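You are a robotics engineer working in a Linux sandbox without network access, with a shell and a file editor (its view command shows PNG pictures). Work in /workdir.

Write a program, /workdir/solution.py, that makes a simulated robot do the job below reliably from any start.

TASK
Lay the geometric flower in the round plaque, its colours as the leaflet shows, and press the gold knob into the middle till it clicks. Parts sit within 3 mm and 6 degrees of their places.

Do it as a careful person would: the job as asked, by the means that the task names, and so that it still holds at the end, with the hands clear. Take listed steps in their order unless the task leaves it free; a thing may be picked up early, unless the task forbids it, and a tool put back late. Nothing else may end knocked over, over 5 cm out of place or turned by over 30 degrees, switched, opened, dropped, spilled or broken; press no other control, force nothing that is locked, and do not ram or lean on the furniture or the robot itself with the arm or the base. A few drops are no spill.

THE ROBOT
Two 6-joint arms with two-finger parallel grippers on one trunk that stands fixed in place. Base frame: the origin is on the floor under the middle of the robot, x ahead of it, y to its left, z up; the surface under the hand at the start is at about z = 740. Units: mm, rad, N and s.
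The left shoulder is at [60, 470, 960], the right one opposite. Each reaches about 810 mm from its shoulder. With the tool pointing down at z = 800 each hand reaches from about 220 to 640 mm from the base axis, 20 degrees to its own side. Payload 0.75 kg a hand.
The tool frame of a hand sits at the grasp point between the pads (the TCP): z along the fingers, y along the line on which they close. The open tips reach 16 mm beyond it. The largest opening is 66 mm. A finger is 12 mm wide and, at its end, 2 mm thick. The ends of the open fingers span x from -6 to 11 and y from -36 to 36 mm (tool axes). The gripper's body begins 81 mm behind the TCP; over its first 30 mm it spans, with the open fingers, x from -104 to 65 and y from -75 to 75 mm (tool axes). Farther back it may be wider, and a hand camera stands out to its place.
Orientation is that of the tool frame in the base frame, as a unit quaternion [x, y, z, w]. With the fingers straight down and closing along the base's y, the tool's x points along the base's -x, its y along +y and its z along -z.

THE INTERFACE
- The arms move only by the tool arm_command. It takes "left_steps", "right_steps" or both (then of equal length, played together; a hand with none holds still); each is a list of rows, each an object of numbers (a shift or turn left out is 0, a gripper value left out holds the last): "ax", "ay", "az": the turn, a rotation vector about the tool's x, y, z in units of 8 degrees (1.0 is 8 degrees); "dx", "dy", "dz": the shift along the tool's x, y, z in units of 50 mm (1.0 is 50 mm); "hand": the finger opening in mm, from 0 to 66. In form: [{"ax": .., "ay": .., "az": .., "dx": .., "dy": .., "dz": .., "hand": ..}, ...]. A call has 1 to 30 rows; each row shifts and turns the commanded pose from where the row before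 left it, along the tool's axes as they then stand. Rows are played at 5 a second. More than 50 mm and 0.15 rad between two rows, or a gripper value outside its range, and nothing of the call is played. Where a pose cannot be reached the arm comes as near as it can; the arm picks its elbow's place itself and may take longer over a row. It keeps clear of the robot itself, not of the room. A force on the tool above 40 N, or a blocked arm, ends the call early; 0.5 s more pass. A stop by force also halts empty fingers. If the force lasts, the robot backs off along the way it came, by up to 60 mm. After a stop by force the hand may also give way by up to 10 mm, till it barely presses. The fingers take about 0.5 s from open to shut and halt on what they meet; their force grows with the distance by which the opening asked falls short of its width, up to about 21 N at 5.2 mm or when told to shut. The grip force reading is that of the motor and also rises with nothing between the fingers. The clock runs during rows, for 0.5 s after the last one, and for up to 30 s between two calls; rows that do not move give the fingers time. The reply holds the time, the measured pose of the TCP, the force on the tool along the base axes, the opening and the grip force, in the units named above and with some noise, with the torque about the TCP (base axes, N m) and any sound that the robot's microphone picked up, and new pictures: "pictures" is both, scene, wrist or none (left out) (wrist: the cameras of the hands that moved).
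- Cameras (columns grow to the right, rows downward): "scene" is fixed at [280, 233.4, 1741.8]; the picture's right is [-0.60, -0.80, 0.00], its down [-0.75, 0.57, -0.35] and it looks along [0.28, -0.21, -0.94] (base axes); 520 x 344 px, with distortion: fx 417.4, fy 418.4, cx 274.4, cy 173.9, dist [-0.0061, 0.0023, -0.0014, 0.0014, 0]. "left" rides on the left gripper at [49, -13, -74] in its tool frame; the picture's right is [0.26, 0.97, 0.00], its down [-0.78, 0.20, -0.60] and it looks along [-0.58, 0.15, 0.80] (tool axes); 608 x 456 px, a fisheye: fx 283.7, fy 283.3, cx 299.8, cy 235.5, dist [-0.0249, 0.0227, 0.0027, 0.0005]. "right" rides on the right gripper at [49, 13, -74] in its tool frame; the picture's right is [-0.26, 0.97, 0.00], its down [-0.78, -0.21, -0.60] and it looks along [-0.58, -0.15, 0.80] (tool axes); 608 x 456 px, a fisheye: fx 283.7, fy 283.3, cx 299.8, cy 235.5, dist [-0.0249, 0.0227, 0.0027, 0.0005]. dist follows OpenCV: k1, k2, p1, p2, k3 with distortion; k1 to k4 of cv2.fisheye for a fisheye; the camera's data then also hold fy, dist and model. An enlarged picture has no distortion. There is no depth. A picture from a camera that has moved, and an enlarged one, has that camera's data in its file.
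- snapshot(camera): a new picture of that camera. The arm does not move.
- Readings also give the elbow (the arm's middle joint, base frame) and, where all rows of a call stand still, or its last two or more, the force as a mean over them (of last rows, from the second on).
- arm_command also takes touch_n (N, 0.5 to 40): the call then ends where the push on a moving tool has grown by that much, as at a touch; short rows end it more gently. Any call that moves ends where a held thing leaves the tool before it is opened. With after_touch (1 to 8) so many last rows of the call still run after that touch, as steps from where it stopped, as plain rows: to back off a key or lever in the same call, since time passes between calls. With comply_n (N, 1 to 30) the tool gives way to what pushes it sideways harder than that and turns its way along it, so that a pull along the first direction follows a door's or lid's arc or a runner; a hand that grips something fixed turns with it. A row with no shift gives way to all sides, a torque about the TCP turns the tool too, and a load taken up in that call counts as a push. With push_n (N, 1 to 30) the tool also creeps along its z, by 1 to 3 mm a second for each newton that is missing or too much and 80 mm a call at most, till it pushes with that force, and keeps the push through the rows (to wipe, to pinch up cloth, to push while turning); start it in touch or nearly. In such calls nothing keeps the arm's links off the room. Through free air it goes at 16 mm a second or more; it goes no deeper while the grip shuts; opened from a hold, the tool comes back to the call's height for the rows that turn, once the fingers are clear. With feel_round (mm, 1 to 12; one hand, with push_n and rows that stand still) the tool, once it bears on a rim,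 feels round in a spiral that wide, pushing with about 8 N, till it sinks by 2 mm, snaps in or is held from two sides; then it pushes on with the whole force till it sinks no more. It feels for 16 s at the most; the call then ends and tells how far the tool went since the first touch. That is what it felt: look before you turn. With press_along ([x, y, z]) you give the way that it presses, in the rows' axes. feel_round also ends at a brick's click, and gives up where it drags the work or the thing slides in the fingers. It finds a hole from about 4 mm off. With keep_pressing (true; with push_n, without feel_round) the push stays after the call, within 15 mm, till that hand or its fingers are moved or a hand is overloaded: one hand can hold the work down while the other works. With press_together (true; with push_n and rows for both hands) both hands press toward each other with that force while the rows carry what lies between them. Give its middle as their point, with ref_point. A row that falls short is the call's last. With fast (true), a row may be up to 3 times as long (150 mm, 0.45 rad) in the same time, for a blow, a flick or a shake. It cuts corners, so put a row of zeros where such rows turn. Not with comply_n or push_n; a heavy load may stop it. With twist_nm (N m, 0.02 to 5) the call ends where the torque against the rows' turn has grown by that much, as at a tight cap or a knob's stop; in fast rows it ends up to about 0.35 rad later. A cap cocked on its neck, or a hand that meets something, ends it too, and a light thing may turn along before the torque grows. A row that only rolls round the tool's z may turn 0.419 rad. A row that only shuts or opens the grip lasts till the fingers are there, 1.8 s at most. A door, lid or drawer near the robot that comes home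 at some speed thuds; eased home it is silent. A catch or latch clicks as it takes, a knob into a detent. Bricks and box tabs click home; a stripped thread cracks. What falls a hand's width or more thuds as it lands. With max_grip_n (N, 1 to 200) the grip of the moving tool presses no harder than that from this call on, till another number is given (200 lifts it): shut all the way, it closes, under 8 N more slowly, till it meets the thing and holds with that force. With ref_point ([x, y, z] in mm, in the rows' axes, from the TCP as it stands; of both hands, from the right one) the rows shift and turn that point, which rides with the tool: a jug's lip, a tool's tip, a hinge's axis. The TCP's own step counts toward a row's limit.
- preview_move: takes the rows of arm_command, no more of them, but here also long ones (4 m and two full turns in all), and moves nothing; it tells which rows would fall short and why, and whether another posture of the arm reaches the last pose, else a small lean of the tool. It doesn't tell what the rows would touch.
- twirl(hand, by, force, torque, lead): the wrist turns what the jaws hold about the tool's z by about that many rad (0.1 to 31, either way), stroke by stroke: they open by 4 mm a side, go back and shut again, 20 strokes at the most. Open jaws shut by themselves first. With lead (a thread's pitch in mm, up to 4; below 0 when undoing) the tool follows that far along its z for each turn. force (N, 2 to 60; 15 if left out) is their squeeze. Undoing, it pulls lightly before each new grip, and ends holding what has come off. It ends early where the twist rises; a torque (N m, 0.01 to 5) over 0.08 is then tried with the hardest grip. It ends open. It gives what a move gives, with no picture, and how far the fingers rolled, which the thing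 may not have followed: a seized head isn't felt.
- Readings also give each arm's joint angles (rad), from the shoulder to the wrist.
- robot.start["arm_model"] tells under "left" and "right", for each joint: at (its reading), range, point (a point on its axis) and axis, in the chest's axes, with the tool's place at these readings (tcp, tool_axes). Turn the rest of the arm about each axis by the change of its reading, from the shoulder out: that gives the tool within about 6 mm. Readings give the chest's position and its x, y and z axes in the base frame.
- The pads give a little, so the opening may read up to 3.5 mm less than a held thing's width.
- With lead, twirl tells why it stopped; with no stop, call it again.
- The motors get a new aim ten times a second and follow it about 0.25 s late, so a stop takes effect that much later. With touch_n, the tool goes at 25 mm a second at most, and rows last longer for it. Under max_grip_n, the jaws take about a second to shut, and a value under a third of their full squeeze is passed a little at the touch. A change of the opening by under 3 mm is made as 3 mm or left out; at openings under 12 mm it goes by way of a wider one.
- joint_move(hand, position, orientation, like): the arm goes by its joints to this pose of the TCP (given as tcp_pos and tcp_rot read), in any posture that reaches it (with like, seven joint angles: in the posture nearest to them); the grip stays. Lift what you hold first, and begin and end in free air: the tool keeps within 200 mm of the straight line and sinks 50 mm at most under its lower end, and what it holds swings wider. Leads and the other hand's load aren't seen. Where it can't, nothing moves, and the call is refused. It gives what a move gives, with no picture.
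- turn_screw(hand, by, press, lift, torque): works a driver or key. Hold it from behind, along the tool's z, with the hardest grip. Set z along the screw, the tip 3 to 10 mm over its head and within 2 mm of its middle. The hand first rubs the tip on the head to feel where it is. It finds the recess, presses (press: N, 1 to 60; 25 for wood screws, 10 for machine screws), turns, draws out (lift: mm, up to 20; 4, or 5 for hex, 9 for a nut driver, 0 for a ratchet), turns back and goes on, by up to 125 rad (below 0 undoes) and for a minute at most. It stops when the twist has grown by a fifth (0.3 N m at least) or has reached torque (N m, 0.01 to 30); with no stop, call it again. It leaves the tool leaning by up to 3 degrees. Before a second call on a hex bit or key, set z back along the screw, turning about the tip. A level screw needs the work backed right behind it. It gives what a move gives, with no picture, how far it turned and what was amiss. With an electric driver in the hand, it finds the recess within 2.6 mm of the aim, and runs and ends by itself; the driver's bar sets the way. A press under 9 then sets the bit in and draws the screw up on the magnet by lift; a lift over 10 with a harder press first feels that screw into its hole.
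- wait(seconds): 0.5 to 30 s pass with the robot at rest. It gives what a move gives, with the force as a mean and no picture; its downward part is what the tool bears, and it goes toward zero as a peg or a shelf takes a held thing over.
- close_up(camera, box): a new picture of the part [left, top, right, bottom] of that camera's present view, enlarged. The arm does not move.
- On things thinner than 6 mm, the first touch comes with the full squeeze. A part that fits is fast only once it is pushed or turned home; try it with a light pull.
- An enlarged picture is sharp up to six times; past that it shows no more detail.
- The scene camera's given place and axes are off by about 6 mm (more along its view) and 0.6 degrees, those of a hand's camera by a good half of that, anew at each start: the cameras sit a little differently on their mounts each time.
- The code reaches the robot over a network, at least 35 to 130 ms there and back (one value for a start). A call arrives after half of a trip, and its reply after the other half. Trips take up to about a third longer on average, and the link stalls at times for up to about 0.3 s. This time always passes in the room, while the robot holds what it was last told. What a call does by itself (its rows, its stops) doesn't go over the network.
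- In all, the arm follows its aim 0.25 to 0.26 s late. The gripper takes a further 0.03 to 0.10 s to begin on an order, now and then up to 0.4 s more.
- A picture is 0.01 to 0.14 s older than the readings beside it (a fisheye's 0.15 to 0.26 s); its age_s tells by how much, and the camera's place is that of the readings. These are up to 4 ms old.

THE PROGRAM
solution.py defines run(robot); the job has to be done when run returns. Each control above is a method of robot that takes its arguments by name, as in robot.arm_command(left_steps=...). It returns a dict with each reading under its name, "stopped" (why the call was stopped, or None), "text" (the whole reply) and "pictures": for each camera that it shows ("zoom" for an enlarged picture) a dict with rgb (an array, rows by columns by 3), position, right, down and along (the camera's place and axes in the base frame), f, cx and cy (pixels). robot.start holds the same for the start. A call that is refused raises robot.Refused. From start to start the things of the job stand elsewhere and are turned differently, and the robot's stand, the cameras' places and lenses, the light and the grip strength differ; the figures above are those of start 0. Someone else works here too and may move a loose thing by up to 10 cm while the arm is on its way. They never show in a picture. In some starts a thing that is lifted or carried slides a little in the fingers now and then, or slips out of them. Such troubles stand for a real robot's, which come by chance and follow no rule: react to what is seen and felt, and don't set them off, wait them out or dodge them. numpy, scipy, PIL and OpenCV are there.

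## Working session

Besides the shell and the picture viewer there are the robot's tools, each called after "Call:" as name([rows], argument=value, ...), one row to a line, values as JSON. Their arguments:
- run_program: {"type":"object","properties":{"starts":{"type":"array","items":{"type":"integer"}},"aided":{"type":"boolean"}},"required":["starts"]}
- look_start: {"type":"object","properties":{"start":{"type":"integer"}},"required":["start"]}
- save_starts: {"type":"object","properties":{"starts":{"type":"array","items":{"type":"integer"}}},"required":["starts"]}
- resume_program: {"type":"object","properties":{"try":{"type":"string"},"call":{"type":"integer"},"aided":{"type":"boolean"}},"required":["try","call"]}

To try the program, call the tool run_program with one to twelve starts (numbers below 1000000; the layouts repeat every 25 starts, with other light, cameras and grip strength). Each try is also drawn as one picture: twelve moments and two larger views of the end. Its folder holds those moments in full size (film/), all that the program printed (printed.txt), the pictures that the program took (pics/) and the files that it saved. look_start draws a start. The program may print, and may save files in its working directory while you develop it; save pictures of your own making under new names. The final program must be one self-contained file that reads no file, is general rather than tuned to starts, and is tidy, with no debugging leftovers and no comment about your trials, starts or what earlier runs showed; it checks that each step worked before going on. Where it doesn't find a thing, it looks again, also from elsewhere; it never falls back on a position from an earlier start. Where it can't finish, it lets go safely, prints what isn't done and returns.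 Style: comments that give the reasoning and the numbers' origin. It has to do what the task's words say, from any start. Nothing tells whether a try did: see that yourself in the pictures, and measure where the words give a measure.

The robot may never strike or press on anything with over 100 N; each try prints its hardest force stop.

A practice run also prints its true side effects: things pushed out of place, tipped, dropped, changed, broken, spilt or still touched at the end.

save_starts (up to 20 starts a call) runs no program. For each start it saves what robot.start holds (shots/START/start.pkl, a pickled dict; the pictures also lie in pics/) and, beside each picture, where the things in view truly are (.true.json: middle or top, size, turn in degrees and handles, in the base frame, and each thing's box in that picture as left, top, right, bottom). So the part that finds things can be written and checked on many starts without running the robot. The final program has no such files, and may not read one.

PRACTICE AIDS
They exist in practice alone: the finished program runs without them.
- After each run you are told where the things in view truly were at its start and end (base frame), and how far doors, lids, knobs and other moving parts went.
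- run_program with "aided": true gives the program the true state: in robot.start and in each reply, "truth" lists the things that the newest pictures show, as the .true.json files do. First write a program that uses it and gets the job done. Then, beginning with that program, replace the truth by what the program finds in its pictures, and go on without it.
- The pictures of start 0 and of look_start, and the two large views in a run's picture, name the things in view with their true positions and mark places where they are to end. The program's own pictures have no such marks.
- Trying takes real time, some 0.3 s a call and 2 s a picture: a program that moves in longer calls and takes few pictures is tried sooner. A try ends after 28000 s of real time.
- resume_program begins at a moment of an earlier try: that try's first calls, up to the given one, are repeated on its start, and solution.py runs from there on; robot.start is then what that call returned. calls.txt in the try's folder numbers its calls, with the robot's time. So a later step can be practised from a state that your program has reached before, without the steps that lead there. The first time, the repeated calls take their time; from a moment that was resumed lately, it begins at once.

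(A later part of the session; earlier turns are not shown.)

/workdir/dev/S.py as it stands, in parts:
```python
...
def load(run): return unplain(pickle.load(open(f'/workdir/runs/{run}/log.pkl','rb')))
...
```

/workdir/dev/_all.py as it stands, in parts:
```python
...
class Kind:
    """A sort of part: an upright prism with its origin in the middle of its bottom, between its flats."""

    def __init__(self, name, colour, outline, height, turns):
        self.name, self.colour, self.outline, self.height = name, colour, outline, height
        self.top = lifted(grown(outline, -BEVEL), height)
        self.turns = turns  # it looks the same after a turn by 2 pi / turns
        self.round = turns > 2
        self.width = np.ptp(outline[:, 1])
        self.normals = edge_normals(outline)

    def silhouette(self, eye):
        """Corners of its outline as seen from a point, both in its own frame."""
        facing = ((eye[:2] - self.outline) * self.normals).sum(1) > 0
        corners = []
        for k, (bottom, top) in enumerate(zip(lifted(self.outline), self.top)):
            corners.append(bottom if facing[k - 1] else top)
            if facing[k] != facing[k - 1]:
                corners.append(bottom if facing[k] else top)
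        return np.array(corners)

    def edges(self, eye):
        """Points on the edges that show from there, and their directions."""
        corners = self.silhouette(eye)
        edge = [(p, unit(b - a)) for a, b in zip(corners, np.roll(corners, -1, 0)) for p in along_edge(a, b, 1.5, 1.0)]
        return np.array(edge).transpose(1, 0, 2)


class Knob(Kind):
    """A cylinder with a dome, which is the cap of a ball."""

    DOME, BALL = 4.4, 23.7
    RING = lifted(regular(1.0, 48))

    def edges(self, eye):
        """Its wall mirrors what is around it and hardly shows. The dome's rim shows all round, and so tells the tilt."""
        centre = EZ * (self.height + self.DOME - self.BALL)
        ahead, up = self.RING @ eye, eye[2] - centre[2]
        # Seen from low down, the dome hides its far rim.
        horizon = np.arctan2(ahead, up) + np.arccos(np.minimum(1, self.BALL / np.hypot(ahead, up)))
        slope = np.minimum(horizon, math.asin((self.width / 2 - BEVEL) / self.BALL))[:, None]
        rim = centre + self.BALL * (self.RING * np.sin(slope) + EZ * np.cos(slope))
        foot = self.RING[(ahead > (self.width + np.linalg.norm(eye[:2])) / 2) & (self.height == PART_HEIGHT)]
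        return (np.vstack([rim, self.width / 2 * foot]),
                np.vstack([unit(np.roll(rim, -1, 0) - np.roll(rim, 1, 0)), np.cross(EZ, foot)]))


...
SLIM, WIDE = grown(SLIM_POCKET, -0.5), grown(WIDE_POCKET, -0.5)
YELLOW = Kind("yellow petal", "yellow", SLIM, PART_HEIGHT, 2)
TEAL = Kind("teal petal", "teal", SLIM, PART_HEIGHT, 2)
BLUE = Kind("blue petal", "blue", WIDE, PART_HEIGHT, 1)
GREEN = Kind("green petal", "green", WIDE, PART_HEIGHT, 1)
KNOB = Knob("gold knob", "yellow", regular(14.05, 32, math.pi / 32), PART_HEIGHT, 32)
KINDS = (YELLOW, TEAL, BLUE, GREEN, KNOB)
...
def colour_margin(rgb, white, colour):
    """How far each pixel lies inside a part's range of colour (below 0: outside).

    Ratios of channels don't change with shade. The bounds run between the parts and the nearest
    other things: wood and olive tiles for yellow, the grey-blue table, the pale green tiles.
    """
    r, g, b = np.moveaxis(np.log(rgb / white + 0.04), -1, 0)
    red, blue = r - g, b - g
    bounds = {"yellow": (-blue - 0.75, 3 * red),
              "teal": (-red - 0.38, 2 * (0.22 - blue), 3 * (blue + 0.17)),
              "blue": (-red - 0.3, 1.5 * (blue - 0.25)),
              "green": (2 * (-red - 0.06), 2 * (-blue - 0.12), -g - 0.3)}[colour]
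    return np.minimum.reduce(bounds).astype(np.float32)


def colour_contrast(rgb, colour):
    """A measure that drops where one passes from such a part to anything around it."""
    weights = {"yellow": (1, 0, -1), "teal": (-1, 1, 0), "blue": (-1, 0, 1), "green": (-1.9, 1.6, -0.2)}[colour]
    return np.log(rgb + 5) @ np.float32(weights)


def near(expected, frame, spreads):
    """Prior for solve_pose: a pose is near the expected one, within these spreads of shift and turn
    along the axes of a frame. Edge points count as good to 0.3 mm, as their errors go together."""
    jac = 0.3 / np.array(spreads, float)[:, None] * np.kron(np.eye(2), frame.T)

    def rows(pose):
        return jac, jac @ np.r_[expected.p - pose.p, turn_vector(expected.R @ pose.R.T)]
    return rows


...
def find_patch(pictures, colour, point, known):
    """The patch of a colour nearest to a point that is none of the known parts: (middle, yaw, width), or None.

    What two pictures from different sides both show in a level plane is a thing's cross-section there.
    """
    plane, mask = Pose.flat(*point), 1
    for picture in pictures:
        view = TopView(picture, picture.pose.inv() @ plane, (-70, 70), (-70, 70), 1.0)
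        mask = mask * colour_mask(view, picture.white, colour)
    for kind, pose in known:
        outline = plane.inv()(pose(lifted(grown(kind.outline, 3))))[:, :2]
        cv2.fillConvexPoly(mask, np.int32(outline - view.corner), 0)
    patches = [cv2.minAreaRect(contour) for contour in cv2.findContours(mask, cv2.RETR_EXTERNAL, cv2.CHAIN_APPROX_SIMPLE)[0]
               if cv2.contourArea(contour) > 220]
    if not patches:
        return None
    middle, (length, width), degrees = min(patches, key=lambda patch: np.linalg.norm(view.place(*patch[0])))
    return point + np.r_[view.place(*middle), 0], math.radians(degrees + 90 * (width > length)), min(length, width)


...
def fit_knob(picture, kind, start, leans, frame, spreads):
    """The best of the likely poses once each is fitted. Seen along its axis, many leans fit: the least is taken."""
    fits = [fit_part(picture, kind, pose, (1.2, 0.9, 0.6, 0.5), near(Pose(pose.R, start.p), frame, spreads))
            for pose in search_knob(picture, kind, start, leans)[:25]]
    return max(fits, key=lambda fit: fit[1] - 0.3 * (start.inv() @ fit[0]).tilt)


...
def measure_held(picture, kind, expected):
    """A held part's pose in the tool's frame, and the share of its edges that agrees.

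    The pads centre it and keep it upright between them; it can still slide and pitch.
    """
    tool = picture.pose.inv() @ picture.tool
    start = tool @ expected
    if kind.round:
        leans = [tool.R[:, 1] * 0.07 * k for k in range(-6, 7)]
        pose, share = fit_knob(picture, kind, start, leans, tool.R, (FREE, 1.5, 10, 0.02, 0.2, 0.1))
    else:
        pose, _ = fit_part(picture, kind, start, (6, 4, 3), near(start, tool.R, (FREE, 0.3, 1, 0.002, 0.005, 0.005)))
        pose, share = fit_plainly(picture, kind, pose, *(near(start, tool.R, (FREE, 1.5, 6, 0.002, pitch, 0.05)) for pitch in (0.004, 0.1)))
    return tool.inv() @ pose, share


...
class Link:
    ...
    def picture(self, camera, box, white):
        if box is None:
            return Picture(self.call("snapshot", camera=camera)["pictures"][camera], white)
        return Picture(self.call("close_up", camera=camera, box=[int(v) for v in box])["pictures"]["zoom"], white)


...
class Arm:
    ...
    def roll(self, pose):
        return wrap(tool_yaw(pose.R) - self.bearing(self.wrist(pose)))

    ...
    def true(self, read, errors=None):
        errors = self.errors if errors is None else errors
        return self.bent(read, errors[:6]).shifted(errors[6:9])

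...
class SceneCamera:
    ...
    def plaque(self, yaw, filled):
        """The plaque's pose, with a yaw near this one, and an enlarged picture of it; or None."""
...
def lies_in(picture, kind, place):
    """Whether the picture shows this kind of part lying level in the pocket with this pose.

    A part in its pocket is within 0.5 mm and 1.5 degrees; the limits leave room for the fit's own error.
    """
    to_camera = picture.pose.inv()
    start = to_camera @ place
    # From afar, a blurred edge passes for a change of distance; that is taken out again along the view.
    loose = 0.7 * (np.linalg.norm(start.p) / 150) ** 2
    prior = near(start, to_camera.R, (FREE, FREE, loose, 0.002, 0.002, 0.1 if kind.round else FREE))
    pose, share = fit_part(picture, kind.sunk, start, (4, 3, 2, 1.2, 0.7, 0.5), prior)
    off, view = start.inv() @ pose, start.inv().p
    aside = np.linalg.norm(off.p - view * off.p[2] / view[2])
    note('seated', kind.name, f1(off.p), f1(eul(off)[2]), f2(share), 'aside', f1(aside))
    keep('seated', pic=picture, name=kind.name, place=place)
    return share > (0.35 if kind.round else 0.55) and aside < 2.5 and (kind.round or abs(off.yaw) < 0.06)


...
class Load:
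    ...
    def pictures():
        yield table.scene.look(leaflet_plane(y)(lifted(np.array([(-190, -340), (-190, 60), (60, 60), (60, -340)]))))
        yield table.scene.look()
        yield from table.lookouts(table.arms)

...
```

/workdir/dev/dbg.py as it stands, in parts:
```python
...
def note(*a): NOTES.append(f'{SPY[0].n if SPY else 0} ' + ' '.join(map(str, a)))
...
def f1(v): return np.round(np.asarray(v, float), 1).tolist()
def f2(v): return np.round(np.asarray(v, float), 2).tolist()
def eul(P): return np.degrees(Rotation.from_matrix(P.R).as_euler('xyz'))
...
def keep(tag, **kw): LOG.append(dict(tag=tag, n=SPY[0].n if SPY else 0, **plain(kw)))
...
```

```bash
cd /workdir/dev; rm -rf src_022; cp -r src src_022; cd src
cat > 10_geom.py <<'EOF'
"""Lay the geometric flower in the round plaque as the leaflet shows, and press the gold knob home.

The plan:
1. Fold the arms away; find the plaque, the parts and the leaflet's colours with the fixed camera.
2. Calibrate each arm on the plaque. The readings are off by millimetres and degrees, and a pocket leaves 0.5 mm.
3. Draw the plaque to where the arms reach all of its pockets from above.
4. Lay each part: find it again from close by, take it, measure it in the fingers and the plaque under it,
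   slip it into its pocket point first, let go, and look whether it lies there.
5. Press the knob till its click is heard, and push the plaque back to where it was.
After any trouble the hands are freed and the whole table is looked over again.

Units are mm, rad and N; poses are in the base frame unless another one is named.
"""
import itertools
import math
import re

import cv2
import numpy as np
from scipy.optimize import least_squares
from scipy.spatial.transform import Rotation

# ---------------------------------------------------------------- Geometry and pictures

EX, EY, EZ = np.eye(3)


def unit(v):
    return v / np.linalg.norm(v, axis=-1, keepdims=True)


def apart(a, b):
    """Distance as seen from above."""
    return np.linalg.norm(a[:2] - b[:2])


def turn(vector):
    """Rotation matrix of a rotation vector."""
    return cv2.Rodrigues(np.array(vector, float))[0]


def turn_vector(matrix):
    return Rotation.from_matrix(matrix).as_rotvec()


def swing(start, end):
    """The shortest rotation from one unit vector to another."""
    axis = np.cross(start, end)
    return turn(axis * math.atan2(np.linalg.norm(axis), start @ end) / (np.linalg.norm(axis) + 1e-12))


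def wrap(angle, period=2 * math.pi):
    return (angle + period / 2) % period - period / 2


def heading(v):
    return math.atan2(v[1], v[0])


def level(angle):
    """Horizontal unit vector with this heading."""
    return np.array([math.cos(angle), math.sin(angle), 0.0])


class Pose:
    """A rigid transform: a @ b chains two, a(points) moves points."""

    def __init__(self, R=np.eye(3), p=(0, 0, 0)):
        self.R, self.p = np.array(R, float), np.array(p, float)

    @staticmethod
    def flat(x, y, z, yaw=0.0):
        return Pose(turn(EZ * yaw), (x, y, z))

    def __matmul__(self, other):
        return Pose(self.R @ other.R, self.R @ other.p + self.p)

    def __call__(self, points):
        return np.asarray(points, float) @ self.R.T + self.p

    def inv(self):
        return Pose(self.R.T, -self.R.T @ self.p)

    def shifted(self, by):
        return Pose(self.R, self.p + by)

    @property
    def yaw(self):
        return heading(self.R[:, 0])

    @property
    def tilt(self):
        return math.acos(np.clip(self.R[2, 2], -1, 1))


class Picture:
    """A picture with its lens model; pose maps camera axes (right, down, along) to the base.

    white is the colour in which this camera shows white. A hand's picture also has the tool's pose, read and true.
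    """

    def __init__(self, data, white=None):
        self.rgb, self.white, self.read, self.tool = data["rgb"], white, None, None
        u, _, vt = np.linalg.svd(np.array([data["right"], data["down"], data["along"]], float).T)
        self.pose = Pose(u @ vt, data["position"])
        self.focal = np.array([data["f"], data.get("fy", data["f"])], float)
        self.middle = np.array([data["cx"], data["cy"]], float)
        self.fisheye = data.get("model") == "fisheye"
        self.dist = np.array(data.get("dist", np.zeros(5)), float)

    def pixels(self, points):
        """Pixels of points given in the camera's frame, by OpenCV's two lens models."""
        xy, z, k = points[..., :2], points[..., 2:], self.dist
        if self.fisheye:
            r = np.linalg.norm(xy, axis=-1, keepdims=True) + 1e-9
            t = np.arctan2(r, z)
            s = t * t
            xy = xy / r * t * (1 + s * (k[0] + s * (k[1] + s * (k[2] + s * k[3]))))
        else:
            xy = xy / np.maximum(z, 1e-3)
            if k.any():
                s = (xy * xy).sum(-1, keepdims=True)
                skew = np.array([k[3], k[2]])
                xy = xy * (1 + s * (k[0] + s * (k[1] + s * k[4])) + 2 * (xy @ skew)[..., None]) + s * skew
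        return xy * self.focal + self.middle

    def sample(self, image, points):
        """Values of the image where a 2-d array of camera-frame points appears; 0 outside."""
        uv = np.clip(self.pixels(points), -9, 9999).astype(np.float32)
        return cv2.remap(image, uv[..., 0], uv[..., 1], cv2.INTER_LINEAR)


class TopView:
    """A picture redrawn, with pitch mm to a pixel, on the xy plane of a frame that is given in the camera's frame."""

    def __init__(self, picture, frame, xs, ys, pitch):
        self.corner, self.pitch = np.array([xs[0], ys[0]], float), pitch
        x, y = np.meshgrid(np.arange(xs[0], xs[1], pitch), np.arange(ys[0], ys[1], pitch))
        self.xy = np.stack([x, y], -1)
        self.rgb = picture.sample(picture.rgb, frame(np.stack([x, y, 0 * x], -1))).astype(np.float32)

    def place(self, column, row):
        return self.corner + self.pitch * np.array([column, row])
EOF
cat > 20_shapes.py <<'EOF'
# ---------------------------------------------------------------- The plaque

def mirrored(half):
    """Anticlockwise outline from its upper half, which starts and ends on the x axis."""
    half = np.array(half, float)
    return np.vstack([half, half[-2:0:-1] * [1, -1]])


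def regular(radius, corners, phase=0.0):
    a = phase + np.arange(corners) * 2 * math.pi / corners
    return radius * np.c_[np.cos(a), np.sin(a)]


def edge_normals(outline):
    along = unit(np.roll(outline, -1, 0) - outline)
    return np.c_[along[:, 1], -along[:, 0]]


def grown(outline, by):
    """The outline with each edge moved outward."""
    n = edge_normals(outline)
    before = np.roll(n, 1, 0)
    return outline + by * (n + before) / (1 + (n * before).sum(1, keepdims=True))


def lifted(xy, z=0.0):
    return np.c_[xy, np.full(len(xy), z)]


def along_edge(a, b, pitch, margin):
    """Points on a line, kept off its ends, where corners blur the edge."""
    length = np.linalg.norm(b - a)
    count = max(1, int((length - 2 * margin) / pitch) + 1)
    s = np.linspace(margin, length - margin, count) if count > 1 else np.array([length / 2])
    return a + s[:, None] * (b - a) / length


# The table's height is the task's. All other sizes are the kit's own, measured in enlarged pictures.
# The plaque's frame is in the middle of its top, with x through a slim pocket.
TABLE_Z = 740.0
PLAQUE_RADIUS, PLAQUE_HEIGHT, POCKET_DEPTH = 124.0, 22.0, 6.0
PLAQUE_Z = TABLE_Z + PLAQUE_HEIGHT
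SLIM_POCKET = mirrored([(28.64, 0), (19.18, 8.45), (8.02, 13.01), (-8.02, 13.01), (-19.18, 8.45), (-28.64, 0)])
WIDE_POCKET = mirrored([(20.45, 0), (15.31, 11.26), (7.1, 18.44), (-7.1, 18.44), (-36.83, 0)])
KNOB_HOLE = regular(14.89, 12, math.pi / 12)
SLIM_RING, WIDE_RING = 51.52, 95.2
SIXTH = math.pi / 3
# Outline and place of six slim pockets, of six wide ones between and beyond them, and of the knob's hole.
POCKETS = ([(SLIM_POCKET, Pose.flat(*level(k * SIXTH) * SLIM_RING, k * SIXTH)) for k in range(6)]
           + [(WIDE_POCKET, Pose.flat(*level((k + .5) * SIXTH) * WIDE_RING, (k + .5) * SIXTH)) for k in range(6)]
           + [(KNOB_HOLE, Pose())])
EOF
cat > 30_plaque.py <<'EOF'
def peak_offsets(response, steps):
    """Place, height and index of each row's highest peak; the place is refined by a parabola."""
    rows = np.arange(len(response))
    k = np.clip(response.argmax(1), 1, len(steps) - 2)
    a, b, c = (response[rows, k + d] for d in (-1, 0, 1))
    fine = np.clip(0.5 * (a - c) / np.minimum(a - 2 * b + c, -1e-9), -1, 1)
    return steps[k] + fine * (steps[1] - steps[0]), b, k


def solve_pose(picture, pose, points, tangents, seen, weights, slack, prior=None):
    """Gauss-Newton steps that lay model edges on the pixels where they were seen.

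    Misses are reckoned in mm at the thing and count less and less beyond slack. prior(pose) gives
    further rows (jacobian, residual) for a shift and a turn about the pose's origin.
    """
    for _ in range(4):
        x = pose(points)
        uv = picture.pixels(x)
        t = picture.pixels(x + 0.1 * tangents @ pose.R.T) - uv
        n = np.c_[t[:, 1], -t[:, 0]] / (np.linalg.norm(t, axis=1, keepdims=True) + 1e-9)
        g = np.stack([((picture.pixels(x + 0.01 * e) - uv) * n).sum(1) * 100 for e in np.eye(3)], 1)
        scale = np.linalg.norm(g, axis=1) + 1e-9
        miss = ((seen - uv) * n).sum(1) / scale
        jac = np.c_[g, np.cross(x - pose.p, g)] / scale[:, None]
        w = weights / (1 + (miss / slack) ** 2) ** 2
        h = jac.T @ (jac * w[:, None]) + np.diag([1e-3] * 3 + [1.0] * 3)
        b = jac.T @ (w * miss)
        if prior:
            pj, pr = prior(pose)
            h, b = h + pj.T @ pj, b + pj.T @ pr
        step = np.linalg.solve(h, b)
        pose = Pose(turn(step[3:]) @ pose.R, pose.p + step[:3])
    return pose, miss


def plaque_edges():
    """Sample points with tangents: pocket rims (dark to white), then the middles of the mosaic's grout lines."""
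    rims, lines = [], []
    for outline, place in POCKETS:
        corners = place(lifted(outline))
        for a, b in zip(corners, np.roll(corners, -1, 0)):
            rims += [(p, unit(b - a)) for p in along_edge(a, b, 3.5, 1.8)]
    # The grout runs in 24 rays and three rings; these are the stretches that keep clear of pockets and crossings.
    for k in range(24):
        ray = level(k * SIXTH / 4)
        spans = {0: [(84, 96), (103, 117)], 2: [(26, 52)]}.get(k % 4, [(62, 75), (82, 96), (103, 117)])
        for start, end in spans:
            lines += [(p, ray) for p in along_edge(ray * start, ray * end, 4, 0)]
    for k in range(6):
        for radius, degrees in ((78.5, (7, 10, 13)), (99.45, (3, 6, 9, 12)), (55.1, (20, 24))):
            for a in k * SIXTH + np.radians(np.r_[degrees, -np.array(degrees)]):
                lines.append((radius * level(a), level(a + math.pi / 2)))
    both = np.array(rims + lines)
    return both[:, 0], both[:, 1], np.arange(len(both)) >= len(rims)


PLAQUE_POINTS, PLAQUE_TANGENTS, IS_GROUT = plaque_edges()


def fit_plaque(picture, pose, reaches):
    """Pose of the plaque's top in the camera's frame, and the number of edge points that agree.

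    Each round looks for the edges within a shorter reach. White grout is bright in all three channels
    and every tile is dark in one, so the darkest channel shows the lines best.
    """
    white = picture.rgb.min(2).astype(np.float32)
    normals = np.cross(PLAQUE_TANGENTS, EZ)
    pitch, pad = 0.15, 10

    def at(k):
        return profile[:, pad + k:profile.shape[1] - pad + k]

    for reach in reaches:
        steps = pitch * np.arange(-int(reach / pitch) - pad, int(reach / pitch) + pad + 1)
        profile = picture.sample(white, pose(PLAQUE_POINTS[:, None] + normals[:, None] * steps[:, None]))
        profile = cv2.GaussianBlur(profile, (13, 1), 1.7)
        # A line is under 2 mm wide: bright within 3 steps of its middle, and equally dark 9 steps to each side.
        ridge = at(0) + (at(3) + at(-3)) / 2 - at(9) - at(-9) - abs(at(9) - at(-9)) / 2
        response = np.where(IS_GROUT[:, None], ridge / 2, at(2) - at(-2))
        offset, strength, k = peak_offsets(response, steps[pad:-pad])
        crest = profile[np.arange(len(k)), k + pad + np.where(IS_GROUT, 0, 6)]
        bright = np.percentile(crest, 90) + 1
        good = (strength > 0.05 * bright) & (crest > 0.55 * bright)
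        if good.sum() < 30:
            return pose, 0
        seen = picture.pixels(pose(PLAQUE_POINTS + normals * offset[:, None]))
        weights = good * np.where(IS_GROUT, 0.4, 1.0)  # the grout wavers, the rims are exact
        pose, miss = solve_pose(picture, pose, PLAQUE_POINTS, PLAQUE_TANGENTS, seen, weights, 0.1 + 0.4 * reach)
    pixel = np.linalg.norm(pose.p) / picture.focal[0]
    return pose, int((good & (abs(miss) < max(0.25, 0.4 * pixel))).sum())


def tile_features(rgb):
    """Blue-yellow, green and brightness, in logarithms, so that the light's strength drops out with the mean."""
    r, g, b = np.moveaxis(np.log(rgb + 8), -1, 0)
    return np.stack([np.clip(b - r, -0.6, 0.4), 2 * np.clip(g - (r + b) / 2, -0.1, 0.25), 0.6 * (r + g + b) / 3], -1)


def mosaic(yaw, pitch, filled):
    """The mosaic from above, in its tiles' mean colours; filled pockets and their surroundings are left out."""
    half = int(PLAQUE_RADIUS / pitch)
    x, y = np.meshgrid(*[np.arange(-half, half + 1) * pitch] * 2)
    r, beside = np.hypot(x, y), abs(wrap(np.arctan2(y, x) - yaw, SIXTH)) > SIXTH / 4
    green, blue, olive, pocket = (100, 116, 100), (90, 105, 113), (112, 107, 66), (78, 72, 66)
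    rgb = np.zeros(x.shape + (3,), np.uint8)
    rgb[:] = blue
    rgb[(r < 55) | ((r > 99) & beside)] = green
    rgb[(r > 78) & (r < 99)] = olive
    inside = (r < PLAQUE_RADIUS - 5).astype(np.uint8)
    for k, (outline, place) in enumerate(POCKETS):
        image, colour, margin = (inside, 0, 3) if k in filled else (rgb, pocket, 0)
        corners = (Pose.flat(0, 0, 0, yaw) @ place)(lifted(grown(outline, margin)))[:, :2] / pitch + half
        cv2.fillConvexPoly(image, np.round(corners * 16).astype(np.int32), colour, cv2.LINE_AA, 4)
    features = tile_features(cv2.GaussianBlur(rgb.astype(np.float32), (0, 0), 0.8))
    return ((features - features[inside > 0].mean(0)) * inside[..., None]).astype(np.float32)


def search_plaque(picture, z, xs, ys, about, filled, pitch=2.5):
    """Best match of the drawn mosaic, with its middle in these ranges and its yaw within 30 degrees of about."""
    margin = np.array([-1, 1]) * (PLAQUE_RADIUS + pitch)
    view = TopView(picture, picture.pose.inv() @ Pose.flat(0, 0, z), xs + margin, ys + margin, pitch)
    # The dark arms and what lies outside the picture count neither for nor against a place.
    lit = (view.rgb.max(2) > 0.45 * np.percentile(view.rgb.max(2), 90)).astype(np.float32)[..., None]
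    features = tile_features(view.rgb)
    total, weight = (cv2.GaussianBlur(image, (0, 0), 25 / pitch) for image in (features * lit, lit))
    features = (np.clip(features - total / (weight[..., None] + 1e-3), -0.3, 0.3) * lit).astype(np.float32)
    matches = []
    for yaw in about + np.arange(-7, 8) * SIXTH / 15:
        drawn = mosaic(yaw, pitch, filled)
        _, score, _, corner = cv2.minMaxLoc(cv2.matchTemplate(features, drawn, cv2.TM_CCORR))
        matches.append((score, *view.place(*np.add(corner, len(drawn) // 2)), z, yaw))
    return Pose.flat(*max(matches)[1:])


# Of the model's edge points, so many have to agree: more after a search, which may have hit on something else.
AGREE_SEARCHED, AGREE_TRACKED = 130, 95


def nearest_turn(plaque, yaw):
    """The same plaque pose, turned by sixths so that its yaw is nearest to this one."""
    return plaque @ Pose.flat(0, 0, 0, SIXTH * round(wrap(yaw - plaque.yaw) / SIXTH))


def flattened(plaque):
    return Pose.flat(*plaque.p[:2], PLAQUE_Z, plaque.yaw)


def see_plaque(picture, expected, spans, filled=()):
    """The plaque's pose as this picture has it, or None. It is sought within each span in turn; 0 means no search."""
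    for span in spans:
        guess, reaches = expected, (3, 2, 1.2, 0.8, 0.6)
        if span:
            xs, ys = (expected.p[k] + np.array([-span, span]) for k in (0, 1))
            guess = search_plaque(picture, expected.p[2], xs, ys, expected.yaw, filled)
            reaches = (5, 4, 4, 2.5, 1.5, 0.8, 0.6)
        pose, agree = fit_plaque(picture, picture.pose.inv() @ guess, reaches)
        found = picture.pose @ pose
        note('plaque', span, agree, f1(found.p - expected.p), f1(eul(expected.inv() @ found)))
        # Before its calibration, a hand's camera may be off by 8 degrees and two centimetres.
        on_table = found.tilt < 0.15 and abs(found.p[2] - expected.p[2]) < 25
        if on_table and agree >= (AGREE_SEARCHED if span else AGREE_TRACKED):
            return nearest_turn(found, expected.yaw)
    return None


def grout_white(picture, plaque):
    """What white looks like to this camera: the lightest 6 % of the mosaic are its grout."""
    rgb = TopView(picture, picture.pose.inv() @ plaque, (-85, 85), (-85, 85), 0.7).rgb.reshape(-1, 3)
    return rgb[rgb.min(1) >= np.percentile(rgb.min(1), 94)].mean(0)
EOF
cat > 40_parts.py <<'EOF'
# ---------------------------------------------------------------- The parts

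PART_HEIGHT, BEVEL = 16.6, 0.25
FREE = 1e3  # the spread of something that is not known


class Kind:
    """A sort of part: an upright prism with its origin in the middle of its bottom, between its flats.

    It looks the same after a turn by 2 pi / turns. sunk is what shows of it above its pocket.
    """

    def __init__(self, name, colour, outline, turns, height=PART_HEIGHT):
        self.name, self.colour, self.outline, self.turns, self.height = name, colour, outline, turns, height
        self.top = lifted(grown(outline, -BEVEL), height)
        self.round = turns > 2
        self.width = np.ptp(outline[:, 1])
        self.normals = edge_normals(outline)
        if height == PART_HEIGHT:
            self.sunk = type(self)(name, colour, outline, turns, height - POCKET_DEPTH)

    def silhouette(self, eye):
        """Corners of its outline as seen from a point, both in its own frame."""
        facing = ((eye[:2] - self.outline) * self.normals).sum(1) > 0
        corners = []
        for k, (bottom, top) in enumerate(zip(lifted(self.outline), self.top)):
            corners.append(bottom if facing[k - 1] else top)
            if facing[k] != facing[k - 1]:
                corners.append(bottom if facing[k] else top)
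        return np.array(corners)

    def edges(self, eye):
        """Points on the edges that show from there, and their directions."""
        corners = self.silhouette(eye)
        sides = zip(corners, np.roll(corners, -1, 0))
        return np.array([(p, unit(b - a)) for a, b in sides for p in along_edge(a, b, 1.5, 1.0)]).transpose(1, 0, 2)


class Knob(Kind):
    """A cylinder with a dome, which is the cap of a ball."""

    DOME, BALL = 4.4, 23.7
    RING = lifted(regular(1.0, 48))

    def edges(self, eye):
        """Its wall mirrors what is around it and hardly shows. The dome's rim shows all round, and tells the tilt."""
        centre = EZ * (self.height + self.DOME - self.BALL)
        ahead, up = self.RING @ eye, eye[2] - centre[2]
        # Seen from low down, the dome hides its far rim.
        horizon = np.arctan2(ahead, up) + np.arccos(np.minimum(1, self.BALL / np.hypot(ahead, up)))
        slope = np.minimum(horizon, math.asin((self.width / 2 - BEVEL) / self.BALL))[:, None]
        rim = centre + self.BALL * (self.RING * np.sin(slope) + EZ * np.cos(slope))
        foot = self.RING[(ahead > (self.width + np.linalg.norm(eye[:2])) / 2) & (self.height == PART_HEIGHT)]
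        return (np.vstack([rim, self.width / 2 * foot]),
                np.vstack([unit(np.roll(rim, -1, 0) - np.roll(rim, 1, 0)), np.cross(EZ, foot)]))


# A petal is half a millimetre smaller all round than its pocket.
SLIM, WIDE = grown(SLIM_POCKET, -0.5), grown(WIDE_POCKET, -0.5)
YELLOW = Kind("yellow petal", "yellow", SLIM, 2)
TEAL = Kind("teal petal", "teal", SLIM, 2)
BLUE = Kind("blue petal", "blue", WIDE, 1)
GREEN = Kind("green petal", "green", WIDE, 1)
KNOB = Knob("gold knob", "yellow", regular(14.05, 32, math.pi / 32), 32)
PETALS = (YELLOW, TEAL, BLUE, GREEN)
KINDS = PETALS + (KNOB,)


def colour_margin(rgb, white, colour):
    """How far each pixel lies inside a part's range of colour (below 0: outside).

    Ratios of channels don't change with shade. The bounds run between the parts and the nearest
    other things: wood and olive tiles for yellow, the grey-blue table, the pale green tiles.
    """
    r, g, b = np.moveaxis(np.log(rgb / white + 0.04), -1, 0)
    red, blue = r - g, b - g
    bounds = {"yellow": (-blue - 0.75, 3 * red),
              "teal": (-red - 0.38, 2 * (0.22 - blue), 3 * (blue + 0.17)),
              "blue": (-red - 0.3, 1.5 * (blue - 0.25)),
              "green": (2 * (-red - 0.06), 2 * (-blue - 0.12), -g - 0.3)}[colour]
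    return np.minimum.reduce(bounds).astype(np.float32)


def colour_contrast(rgb, colour):
    """A measure that drops where one passes from such a part to anything around it."""
    weights = {"yellow": (1, 0, -1), "teal": (-1, 1, 0), "blue": (-1, 0, 1), "green": (-1.9, 1.6, -0.2)}[colour]
    return np.log(rgb + 5) @ np.float32(weights)


def colour_mask(view, white, colour):
    mask = (colour_margin(cv2.GaussianBlur(view.rgb, (0, 0), 0.7), white, colour) > 0).astype(np.uint8)
    return cv2.morphologyEx(cv2.morphologyEx(mask, cv2.MORPH_CLOSE, np.ones((3, 3))), cv2.MORPH_OPEN, np.ones((3, 3)))


def match_part(view, mask, kind, eye):
    """Best place for a part's silhouette on a mask of its colour: score (1 is a full match), pixel, yaw, drawing."""
    matches = []
    size = int(110 / view.pitch) | 1
    for yaw in np.arange(0, 2 * math.pi / kind.turns, 0.2):
        part = Pose.flat(0, 0, -kind.height / 2, yaw)
        corners = part(kind.silhouette(part.inv()(eye)))
        flat = eye[:2] + (corners[:, :2] - eye[:2]) * eye[2] / (eye[2] - corners[:, 2:])
        drawn = np.zeros((size, size), np.uint8)
        flat -= 0.7 * view.pitch * unit(flat)  # a polygon is drawn with its edge's pixels
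        cv2.fillConvexPoly(drawn, np.int32(16 * (flat / view.pitch + size // 2)), 1, 8, 4)
        # Colour just outside counts against a match, or the small knob would fit inside any yellow petal.
        rim = cv2.dilate(drawn, np.ones((7, 7), np.uint8)) - drawn
        weights = (drawn / drawn.sum() - 0.7 * rim / rim.sum()).astype(np.float32)
        _, score, _, place = cv2.minMaxLoc(cv2.matchTemplate(np.pad(mask, size // 2), weights, cv2.TM_CCORR))
        matches.append((score, place, yaw, drawn))
    return max(matches, key=lambda match: match[0])


def spot_parts(picture, colour, xs, ys, support, pitch=1.2):
    """Rough poses of the parts of one colour in an area: a list of (kind, pose, score)."""
    z = support + 9
    view = TopView(picture, picture.pose.inv() @ Pose.flat(0, 0, z), xs, ys, pitch)
    count, labels, boxes, middles = cv2.connectedComponentsWithStats(colour_mask(view, picture.white, colour))
    found = []
    for k in range(1, count):
        left, top, width, height, _ = boxes[k]
        blob = np.pad(labels[top:top + height, left:left + width] == k, 8).astype(np.float32)
        eye = picture.pose.p - np.r_[view.place(*middles[k]), z]
        # A part covers 600 to 2000 square mm. Those that touch in the picture are taken off their blob one by one.
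        while 350 < blob.sum() * pitch ** 2 < 9000:
            matches = [(*match_part(view, blob, kind, eye), kind) for kind in KINDS if kind.colour == colour]
            score, (column, row), yaw, drawn, kind = max(matches, key=lambda match: match[0])
            if score < 0.45:
                break
            x, y = view.place(left - 8 + column, top - 8 + row)
            found.append((kind, Pose.flat(x, y, z - kind.height / 2, yaw), score))
            half = len(drawn) // 2
            cover = np.zeros(np.add(blob.shape, 2 * half), np.uint8)
            cover[row:row + len(drawn), column:column + len(drawn)] = cv2.dilate(drawn, np.ones((5, 5), np.uint8))
            blob *= 1 - cover[half:-half, half:-half]
    return found


def find_patch(pictures, colour, point, known):
    """The patch of a colour nearest to a point that is none of the known parts: (middle, yaw, width), or None.

    What two pictures from different sides both show in a level plane is a thing's cross-section there.
    """
    plane = Pose.flat(*point)
    views = [TopView(picture, picture.pose.inv() @ plane, (-70, 70), (-70, 70), 1.0) for picture in pictures]
    mask = np.minimum.reduce([colour_mask(view, picture.white, colour) for view, picture in zip(views, pictures)])
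    for kind, pose in known:
        outline = plane.inv()(pose(lifted(grown(kind.outline, 3))))[:, :2]
        cv2.fillConvexPoly(mask, np.int32(outline - views[0].corner), 0)
    contours, _ = cv2.findContours(mask, cv2.RETR_EXTERNAL, cv2.CHAIN_APPROX_SIMPLE)
    patches = [cv2.minAreaRect(contour) for contour in contours if cv2.contourArea(contour) > 220]
    if not patches:
        return None
    middle, (length, width), degrees = min(patches, key=lambda patch: np.linalg.norm(views[0].place(*patch[0])))
    return point + np.r_[views[0].place(*middle), 0], math.radians(degrees + 90 * (width > length)), min(length, width)


def near(expected, frame, spreads):
    """Prior for solve_pose: a pose is near the expected one, within these spreads of shift and turn
    along the axes of a frame. Edge points count as good to 0.3 mm, as their errors go together."""
    jac = 0.3 / np.array(spreads, float)[:, None] * np.kron(np.eye(2), frame.T)

    def rows(pose):
        return jac, jac @ np.r_[expected.p - pose.p, turn_vector(expected.R @ pose.R.T)]
    return rows


def fit_part(picture, kind, pose, reaches, prior):
    """Pose of a part in the camera's frame from its edges, and the share of them that agrees."""
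    rgb = picture.rgb.astype(np.float32)
    pixel = np.linalg.norm(pose.p) / picture.focal[0]
    pitch, pad, gap = max(0.1, pixel / 3), 8, 2 if kind.round else 3
    inner, outer = slice(pad - gap, -pad - gap), slice(pad + gap, -pad + gap)
    miss = good = None
    for reach in reaches:
        eye = pose.inv().p
        points, tangents = kind.edges(eye)
        outward = unit(np.cross(tangents, eye - points))
        count = math.ceil(max(reach, 1.5 * pixel) / pitch) + pad
        steps = pitch * np.arange(-count, count + 1)
        # The mean over a millimetre of edge takes out most of the grain.
        strip = sum(picture.sample(rgb, pose((points + shift * tangents)[:, None] + outward[:, None] * steps[:, None]))
                    for shift in (0, -0.5, 0.5))
        strip = cv2.GaussianBlur(strip / 3, (9, 1), 1.3)
        contrast = colour_contrast(strip, kind.colour)
        drop = contrast[:, inner] - contrast[:, outer]
        # A logarithm moves a blurred edge to its dark side; the plain change of colour does not.
        change = np.linalg.norm(strip[:, inner] - strip[:, outer], axis=2)
        # Just inside the edge the colour has to be the part's, or nearly so: its walls lie in shade.
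        own = colour_margin(strip[:, :-2 * pad], picture.white, kind.colour) + 0.3 + 0.05 * kind.round
        response = np.maximum(drop, 0) * change ** (1 if reach < 3 else 0.3) * np.clip(own / 0.3, 0, 1) ** 2
        if kind.round and reach < 3:
            response, drop = change, np.ones_like(drop)  # the near rim has gold on both sides
        offset, _, k = peak_offsets(response, steps[pad:-pad])
        rows = np.arange(len(k))
        in_picture = strip[rows, k + 2 * pad - 1].sum(1) > 0
        good = in_picture & (k == response.argmax(1))
        good &= (own[rows, k] > 0) & (drop[rows, k] > 0.17) & (change[rows, k] > 3)
        if good.sum() < 12:
            return pose, 0.0
        seen = picture.pixels(pose(points + outward * offset[:, None]))
        slack = 0.15 + 0.5 * max(reach, pixel)
        pose, miss = solve_pose(picture, pose, points, tangents, seen, good * 1.0, slack, prior)
    return pose, float((good & (abs(miss) < max(0.3, 0.7 * pixel))).mean())


def fit_plainly(picture, kind, pose, likely, possible, margin=0.07):
    """Fit under the likely prior, unless the wider one agrees better by a margin.

    A silhouette tells a petal's tilt only to about 3 degrees, so a known tilt is better kept.
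    """
    fits = [fit_part(picture, kind, pose, (3, 2.5, 1.5, 1, 0.7, 0.5), prior) for prior in (likely, possible)]
    note('   fits', [(f1((fits[0][0].inv() @ p).p), f1(eul(fits[0][0].inv() @ p)), f2(s)) for p, s in fits][1], f2(fits[0][1]))
    return fits[fits[1][1] > fits[0][1] + margin]


def search_knob(picture, kind, start, leans, pitch=0.35):
    """Try these leans of the knob at several distances and all shifts within 8 mm; the best poses come first."""
    middle = start(EZ * kind.height)
    facing = Pose(swing(EZ, unit(middle)), middle)
    view = TopView(picture, facing, (-45, 45), (-45, 45), pitch)
    soft = cv2.GaussianBlur(view.rgb, (0, 0), 1.2)
    down, right = np.gradient(np.sqrt(soft + 4), axis=(0, 1))  # the root makes the grain the same in light and shade
    xx, xy, yy = ((a * b).sum(2).ravel() for a, b in ((right, right), (right, down), (down, down)))
    gold = cv2.blur(np.clip(colour_margin(soft, picture.white, kind.colour) / 0.3 + 1, 0, 1), (40, 40)).ravel()
    steps = np.arange(-23, 24)
    shifts = np.stack(np.meshgrid(steps, steps), -1).reshape(-1, 2)

    def pixels(points):
        points = points @ facing.R
        return (points[:, :2] / points[:, 2:] * np.linalg.norm(middle) - view.corner) / pitch

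    def under(uv):
        stride = np.array([1, soft.shape[1]])
        return (np.int32(np.round(uv)) @ stride)[:, None] + shifts @ stride

    found = []
    for lean, scale in itertools.product(leans, (0.92, 0.96, 1, 1.04)):
        pose = Pose(turn(lean) @ start.R, scale * middle) @ Pose(p=-EZ * kind.height)
        points, tangents = kind.edges(pose.inv().p)
        uv = pixels(pose(points))
        tx, ty = unit(pixels(pose(points + 0.1 * tangents)) - uv).T[:, :, None]
        a, b, c = (products[under(uv)] for products in (xx, xy, yy))
        across = np.maximum(a * ty * ty - 2 * b * tx * ty + c * tx * tx, 0)
        # A faint edge counts nearly as much as a strong one, so long as it runs the right way.
        edge = np.maximum(np.sqrt(across) - 2 * np.sqrt(np.maximum(a + c - across, 0)), 0)
        scores = (edge / (edge + 0.035)).mean(0) * gold[under(pixels(middle[None]))[0]]
        found.append((scores.max(), pose.shifted(facing.R[:, :2] @ shifts[scores.argmax()] * pitch * scale)))
    return [pose for _, pose in sorted(found, key=lambda f: -f[0])]


def fit_knob(picture, kind, start, leans, frame, spreads):
    """The best of the likely poses once each is fitted. Seen along its axis, many leans fit: the least is taken."""
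    fits = [fit_part(picture, kind, pose, (1.2, 0.9, 0.6, 0.5), near(Pose(pose.R, start.p), frame, spreads))
            for pose in search_knob(picture, kind, start, leans)[:25]]
    return max(fits, key=lambda fit: fit[1] - 0.3 * (start.inv() @ fit[0]).tilt)


def measure_part(picture, kind, rough):
    """A loose part's pose from a rough one, and the share of its edges that agrees.

    A petal is first held level, which keeps the fit on its track, and then let tilt as over a board's edge.
    Half on a 6 mm board, the small knob leans by up to 25 degrees.
    """
    to_camera = picture.pose.inv()
    pose, base = to_camera @ rough, to_camera.R
    if kind.round:
        grid = itertools.product(np.arange(-4, 5) * 0.1, repeat=2)
        leans = [base @ [a, b, 0] for a, b in grid if math.hypot(a, b) < 0.45]
        pose, share = fit_knob(picture, kind, pose, leans, base, (FREE, FREE, 10, 0.2, 0.2, 0.1))
    else:
        pose, _ = fit_part(picture, kind, pose, (7, 5, 3), near(pose, base, (FREE, FREE, 0.4, 0.01, 0.01, FREE)))
        flat = Pose(base @ turn(EZ * (picture.pose @ pose).yaw), pose.p)
        priors = (near(flat, base, (FREE, FREE, 6, tilt, tilt, FREE)) for tilt in (0.002, 0.2))
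        pose, share = fit_plainly(picture, kind, pose, *priors)
    return picture.pose @ pose, share


def measure_held(picture, kind, expected, bumped):
    """A held part's pose in the tool's frame, and the share of its edges that agrees.

    The pads centre it and keep it upright between them; it can still slide and, above all when bumped, pitch.
    """
    tool = picture.pose.inv() @ picture.tool
    start = tool @ expected
    if kind.round:
        leans = [tool.R[:, 1] * 0.07 * k for k in range(-6, 7)]
        pose, share = fit_knob(picture, kind, start, leans, tool.R, (FREE, 1.5, 10, 0.02, 0.2, 0.1))
    else:
        pose, _ = fit_part(picture, kind, start, (6, 4, 3), near(start, tool.R, (FREE, 0.3, 1, 0.002, 0.005, 0.005)))
        priors = (near(start, tool.R, (FREE, 1.5, 6, 0.002, pitch, 0.05)) for pitch in (0.004, 0.1))
        pose, share = fit_plainly(picture, kind, pose, *priors, margin=-0.04 if bumped else 0.07)
    return tool.inv() @ pose, share


def lies_in(picture, kind, place):
    """Whether the picture shows this kind of part lying level in the pocket with this pose.

    A part in its pocket is within 0.5 mm and 1.5 degrees. The limits leave room for the fit's own error,
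    and are still inside the task's 3 mm and 6 degrees.
    """
    to_camera = picture.pose.inv()
    start = to_camera @ place
    # From afar, a blurred edge passes for a change of distance; that is taken out again along the view.
    loose = 0.7 * (np.linalg.norm(start.p) / 150) ** 2
    prior = near(start, to_camera.R, (FREE, FREE, loose, 0.002, 0.002, 0.1 if kind.round else FREE))
    pose, share = fit_part(picture, kind.sunk, start, (4, 3, 2, 1.2, 0.7, 0.5), prior)
    off, view = start.inv() @ pose, start.inv().p
    aside = np.linalg.norm(off.p - view * off.p[2] / view[2])
    note('seated', kind.name, f1(off.p), f1(eul(off)[2]), f2(share), 'aside', f1(aside))
    keep('seated', pic=picture, name=kind.name, place=place)
    return share > (0.35 if kind.round else 0.55) and aside < 2.5 and (kind.round or abs(off.yaw) < 0.06)
EOF
cd ..; python3 - <<'EOF'
import pickle,glob,json
for n in range(20):
    t=json.load(open(f'/workdir/shots/{n}/pics/000_scene.true.json')); t=t['things'] if isinstance(t,dict) else t
    print(n,[(x['name'],x['centre']) for x in t if 'leaf' in x['name'] or 'plaque' in x['name']])
EOF
```

```text
0 [('round plaque', [558.0, -5.0, 751.0])]
1 [('round plaque', [508.0, -46.0, 751.0])]
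2 [('round plaque', [523.0, 111.0, 751.0])]
3 [('round plaque', [558.0, -5.0, 751.0])]
4 [('round plaque', [488.0, -53.0, 751.0])]
5 [('round plaque', [558.0, -55.0, 751.0])]
6 [('round plaque', [558.0, -5.0, 751.0])]
7 [('round plaque', [558.0, -5.0, 751.0])]
8 [('round plaque', [583.0, -59.0, 751.0])]
9 [('round plaque', [558.0, 45.0, 751.0])]
10 [('round plaque', [558.0, 45.0, 751.0])]
11 [('round plaque', [561.0, -17.0, 751.0])]
12 [('round plaque', [558.0, 8.0, 751.0])]
13 [('round plaque', [516.0, -12.0, 751.0])]
14 [('round plaque', [547.0, 45.0, 751.0])]
15 [('round plaque', [540.0, 0.0, 751.0])]
16 [('round plaque', [543.0, -48.0, 751.0])]
17 [('round plaque', [554.0, 42.0, 751.0])]
18 [('round plaque', [552.0, 43.0, 751.0])]
19 [('round plaque', [558.0, -5.0, 751.0])]
```

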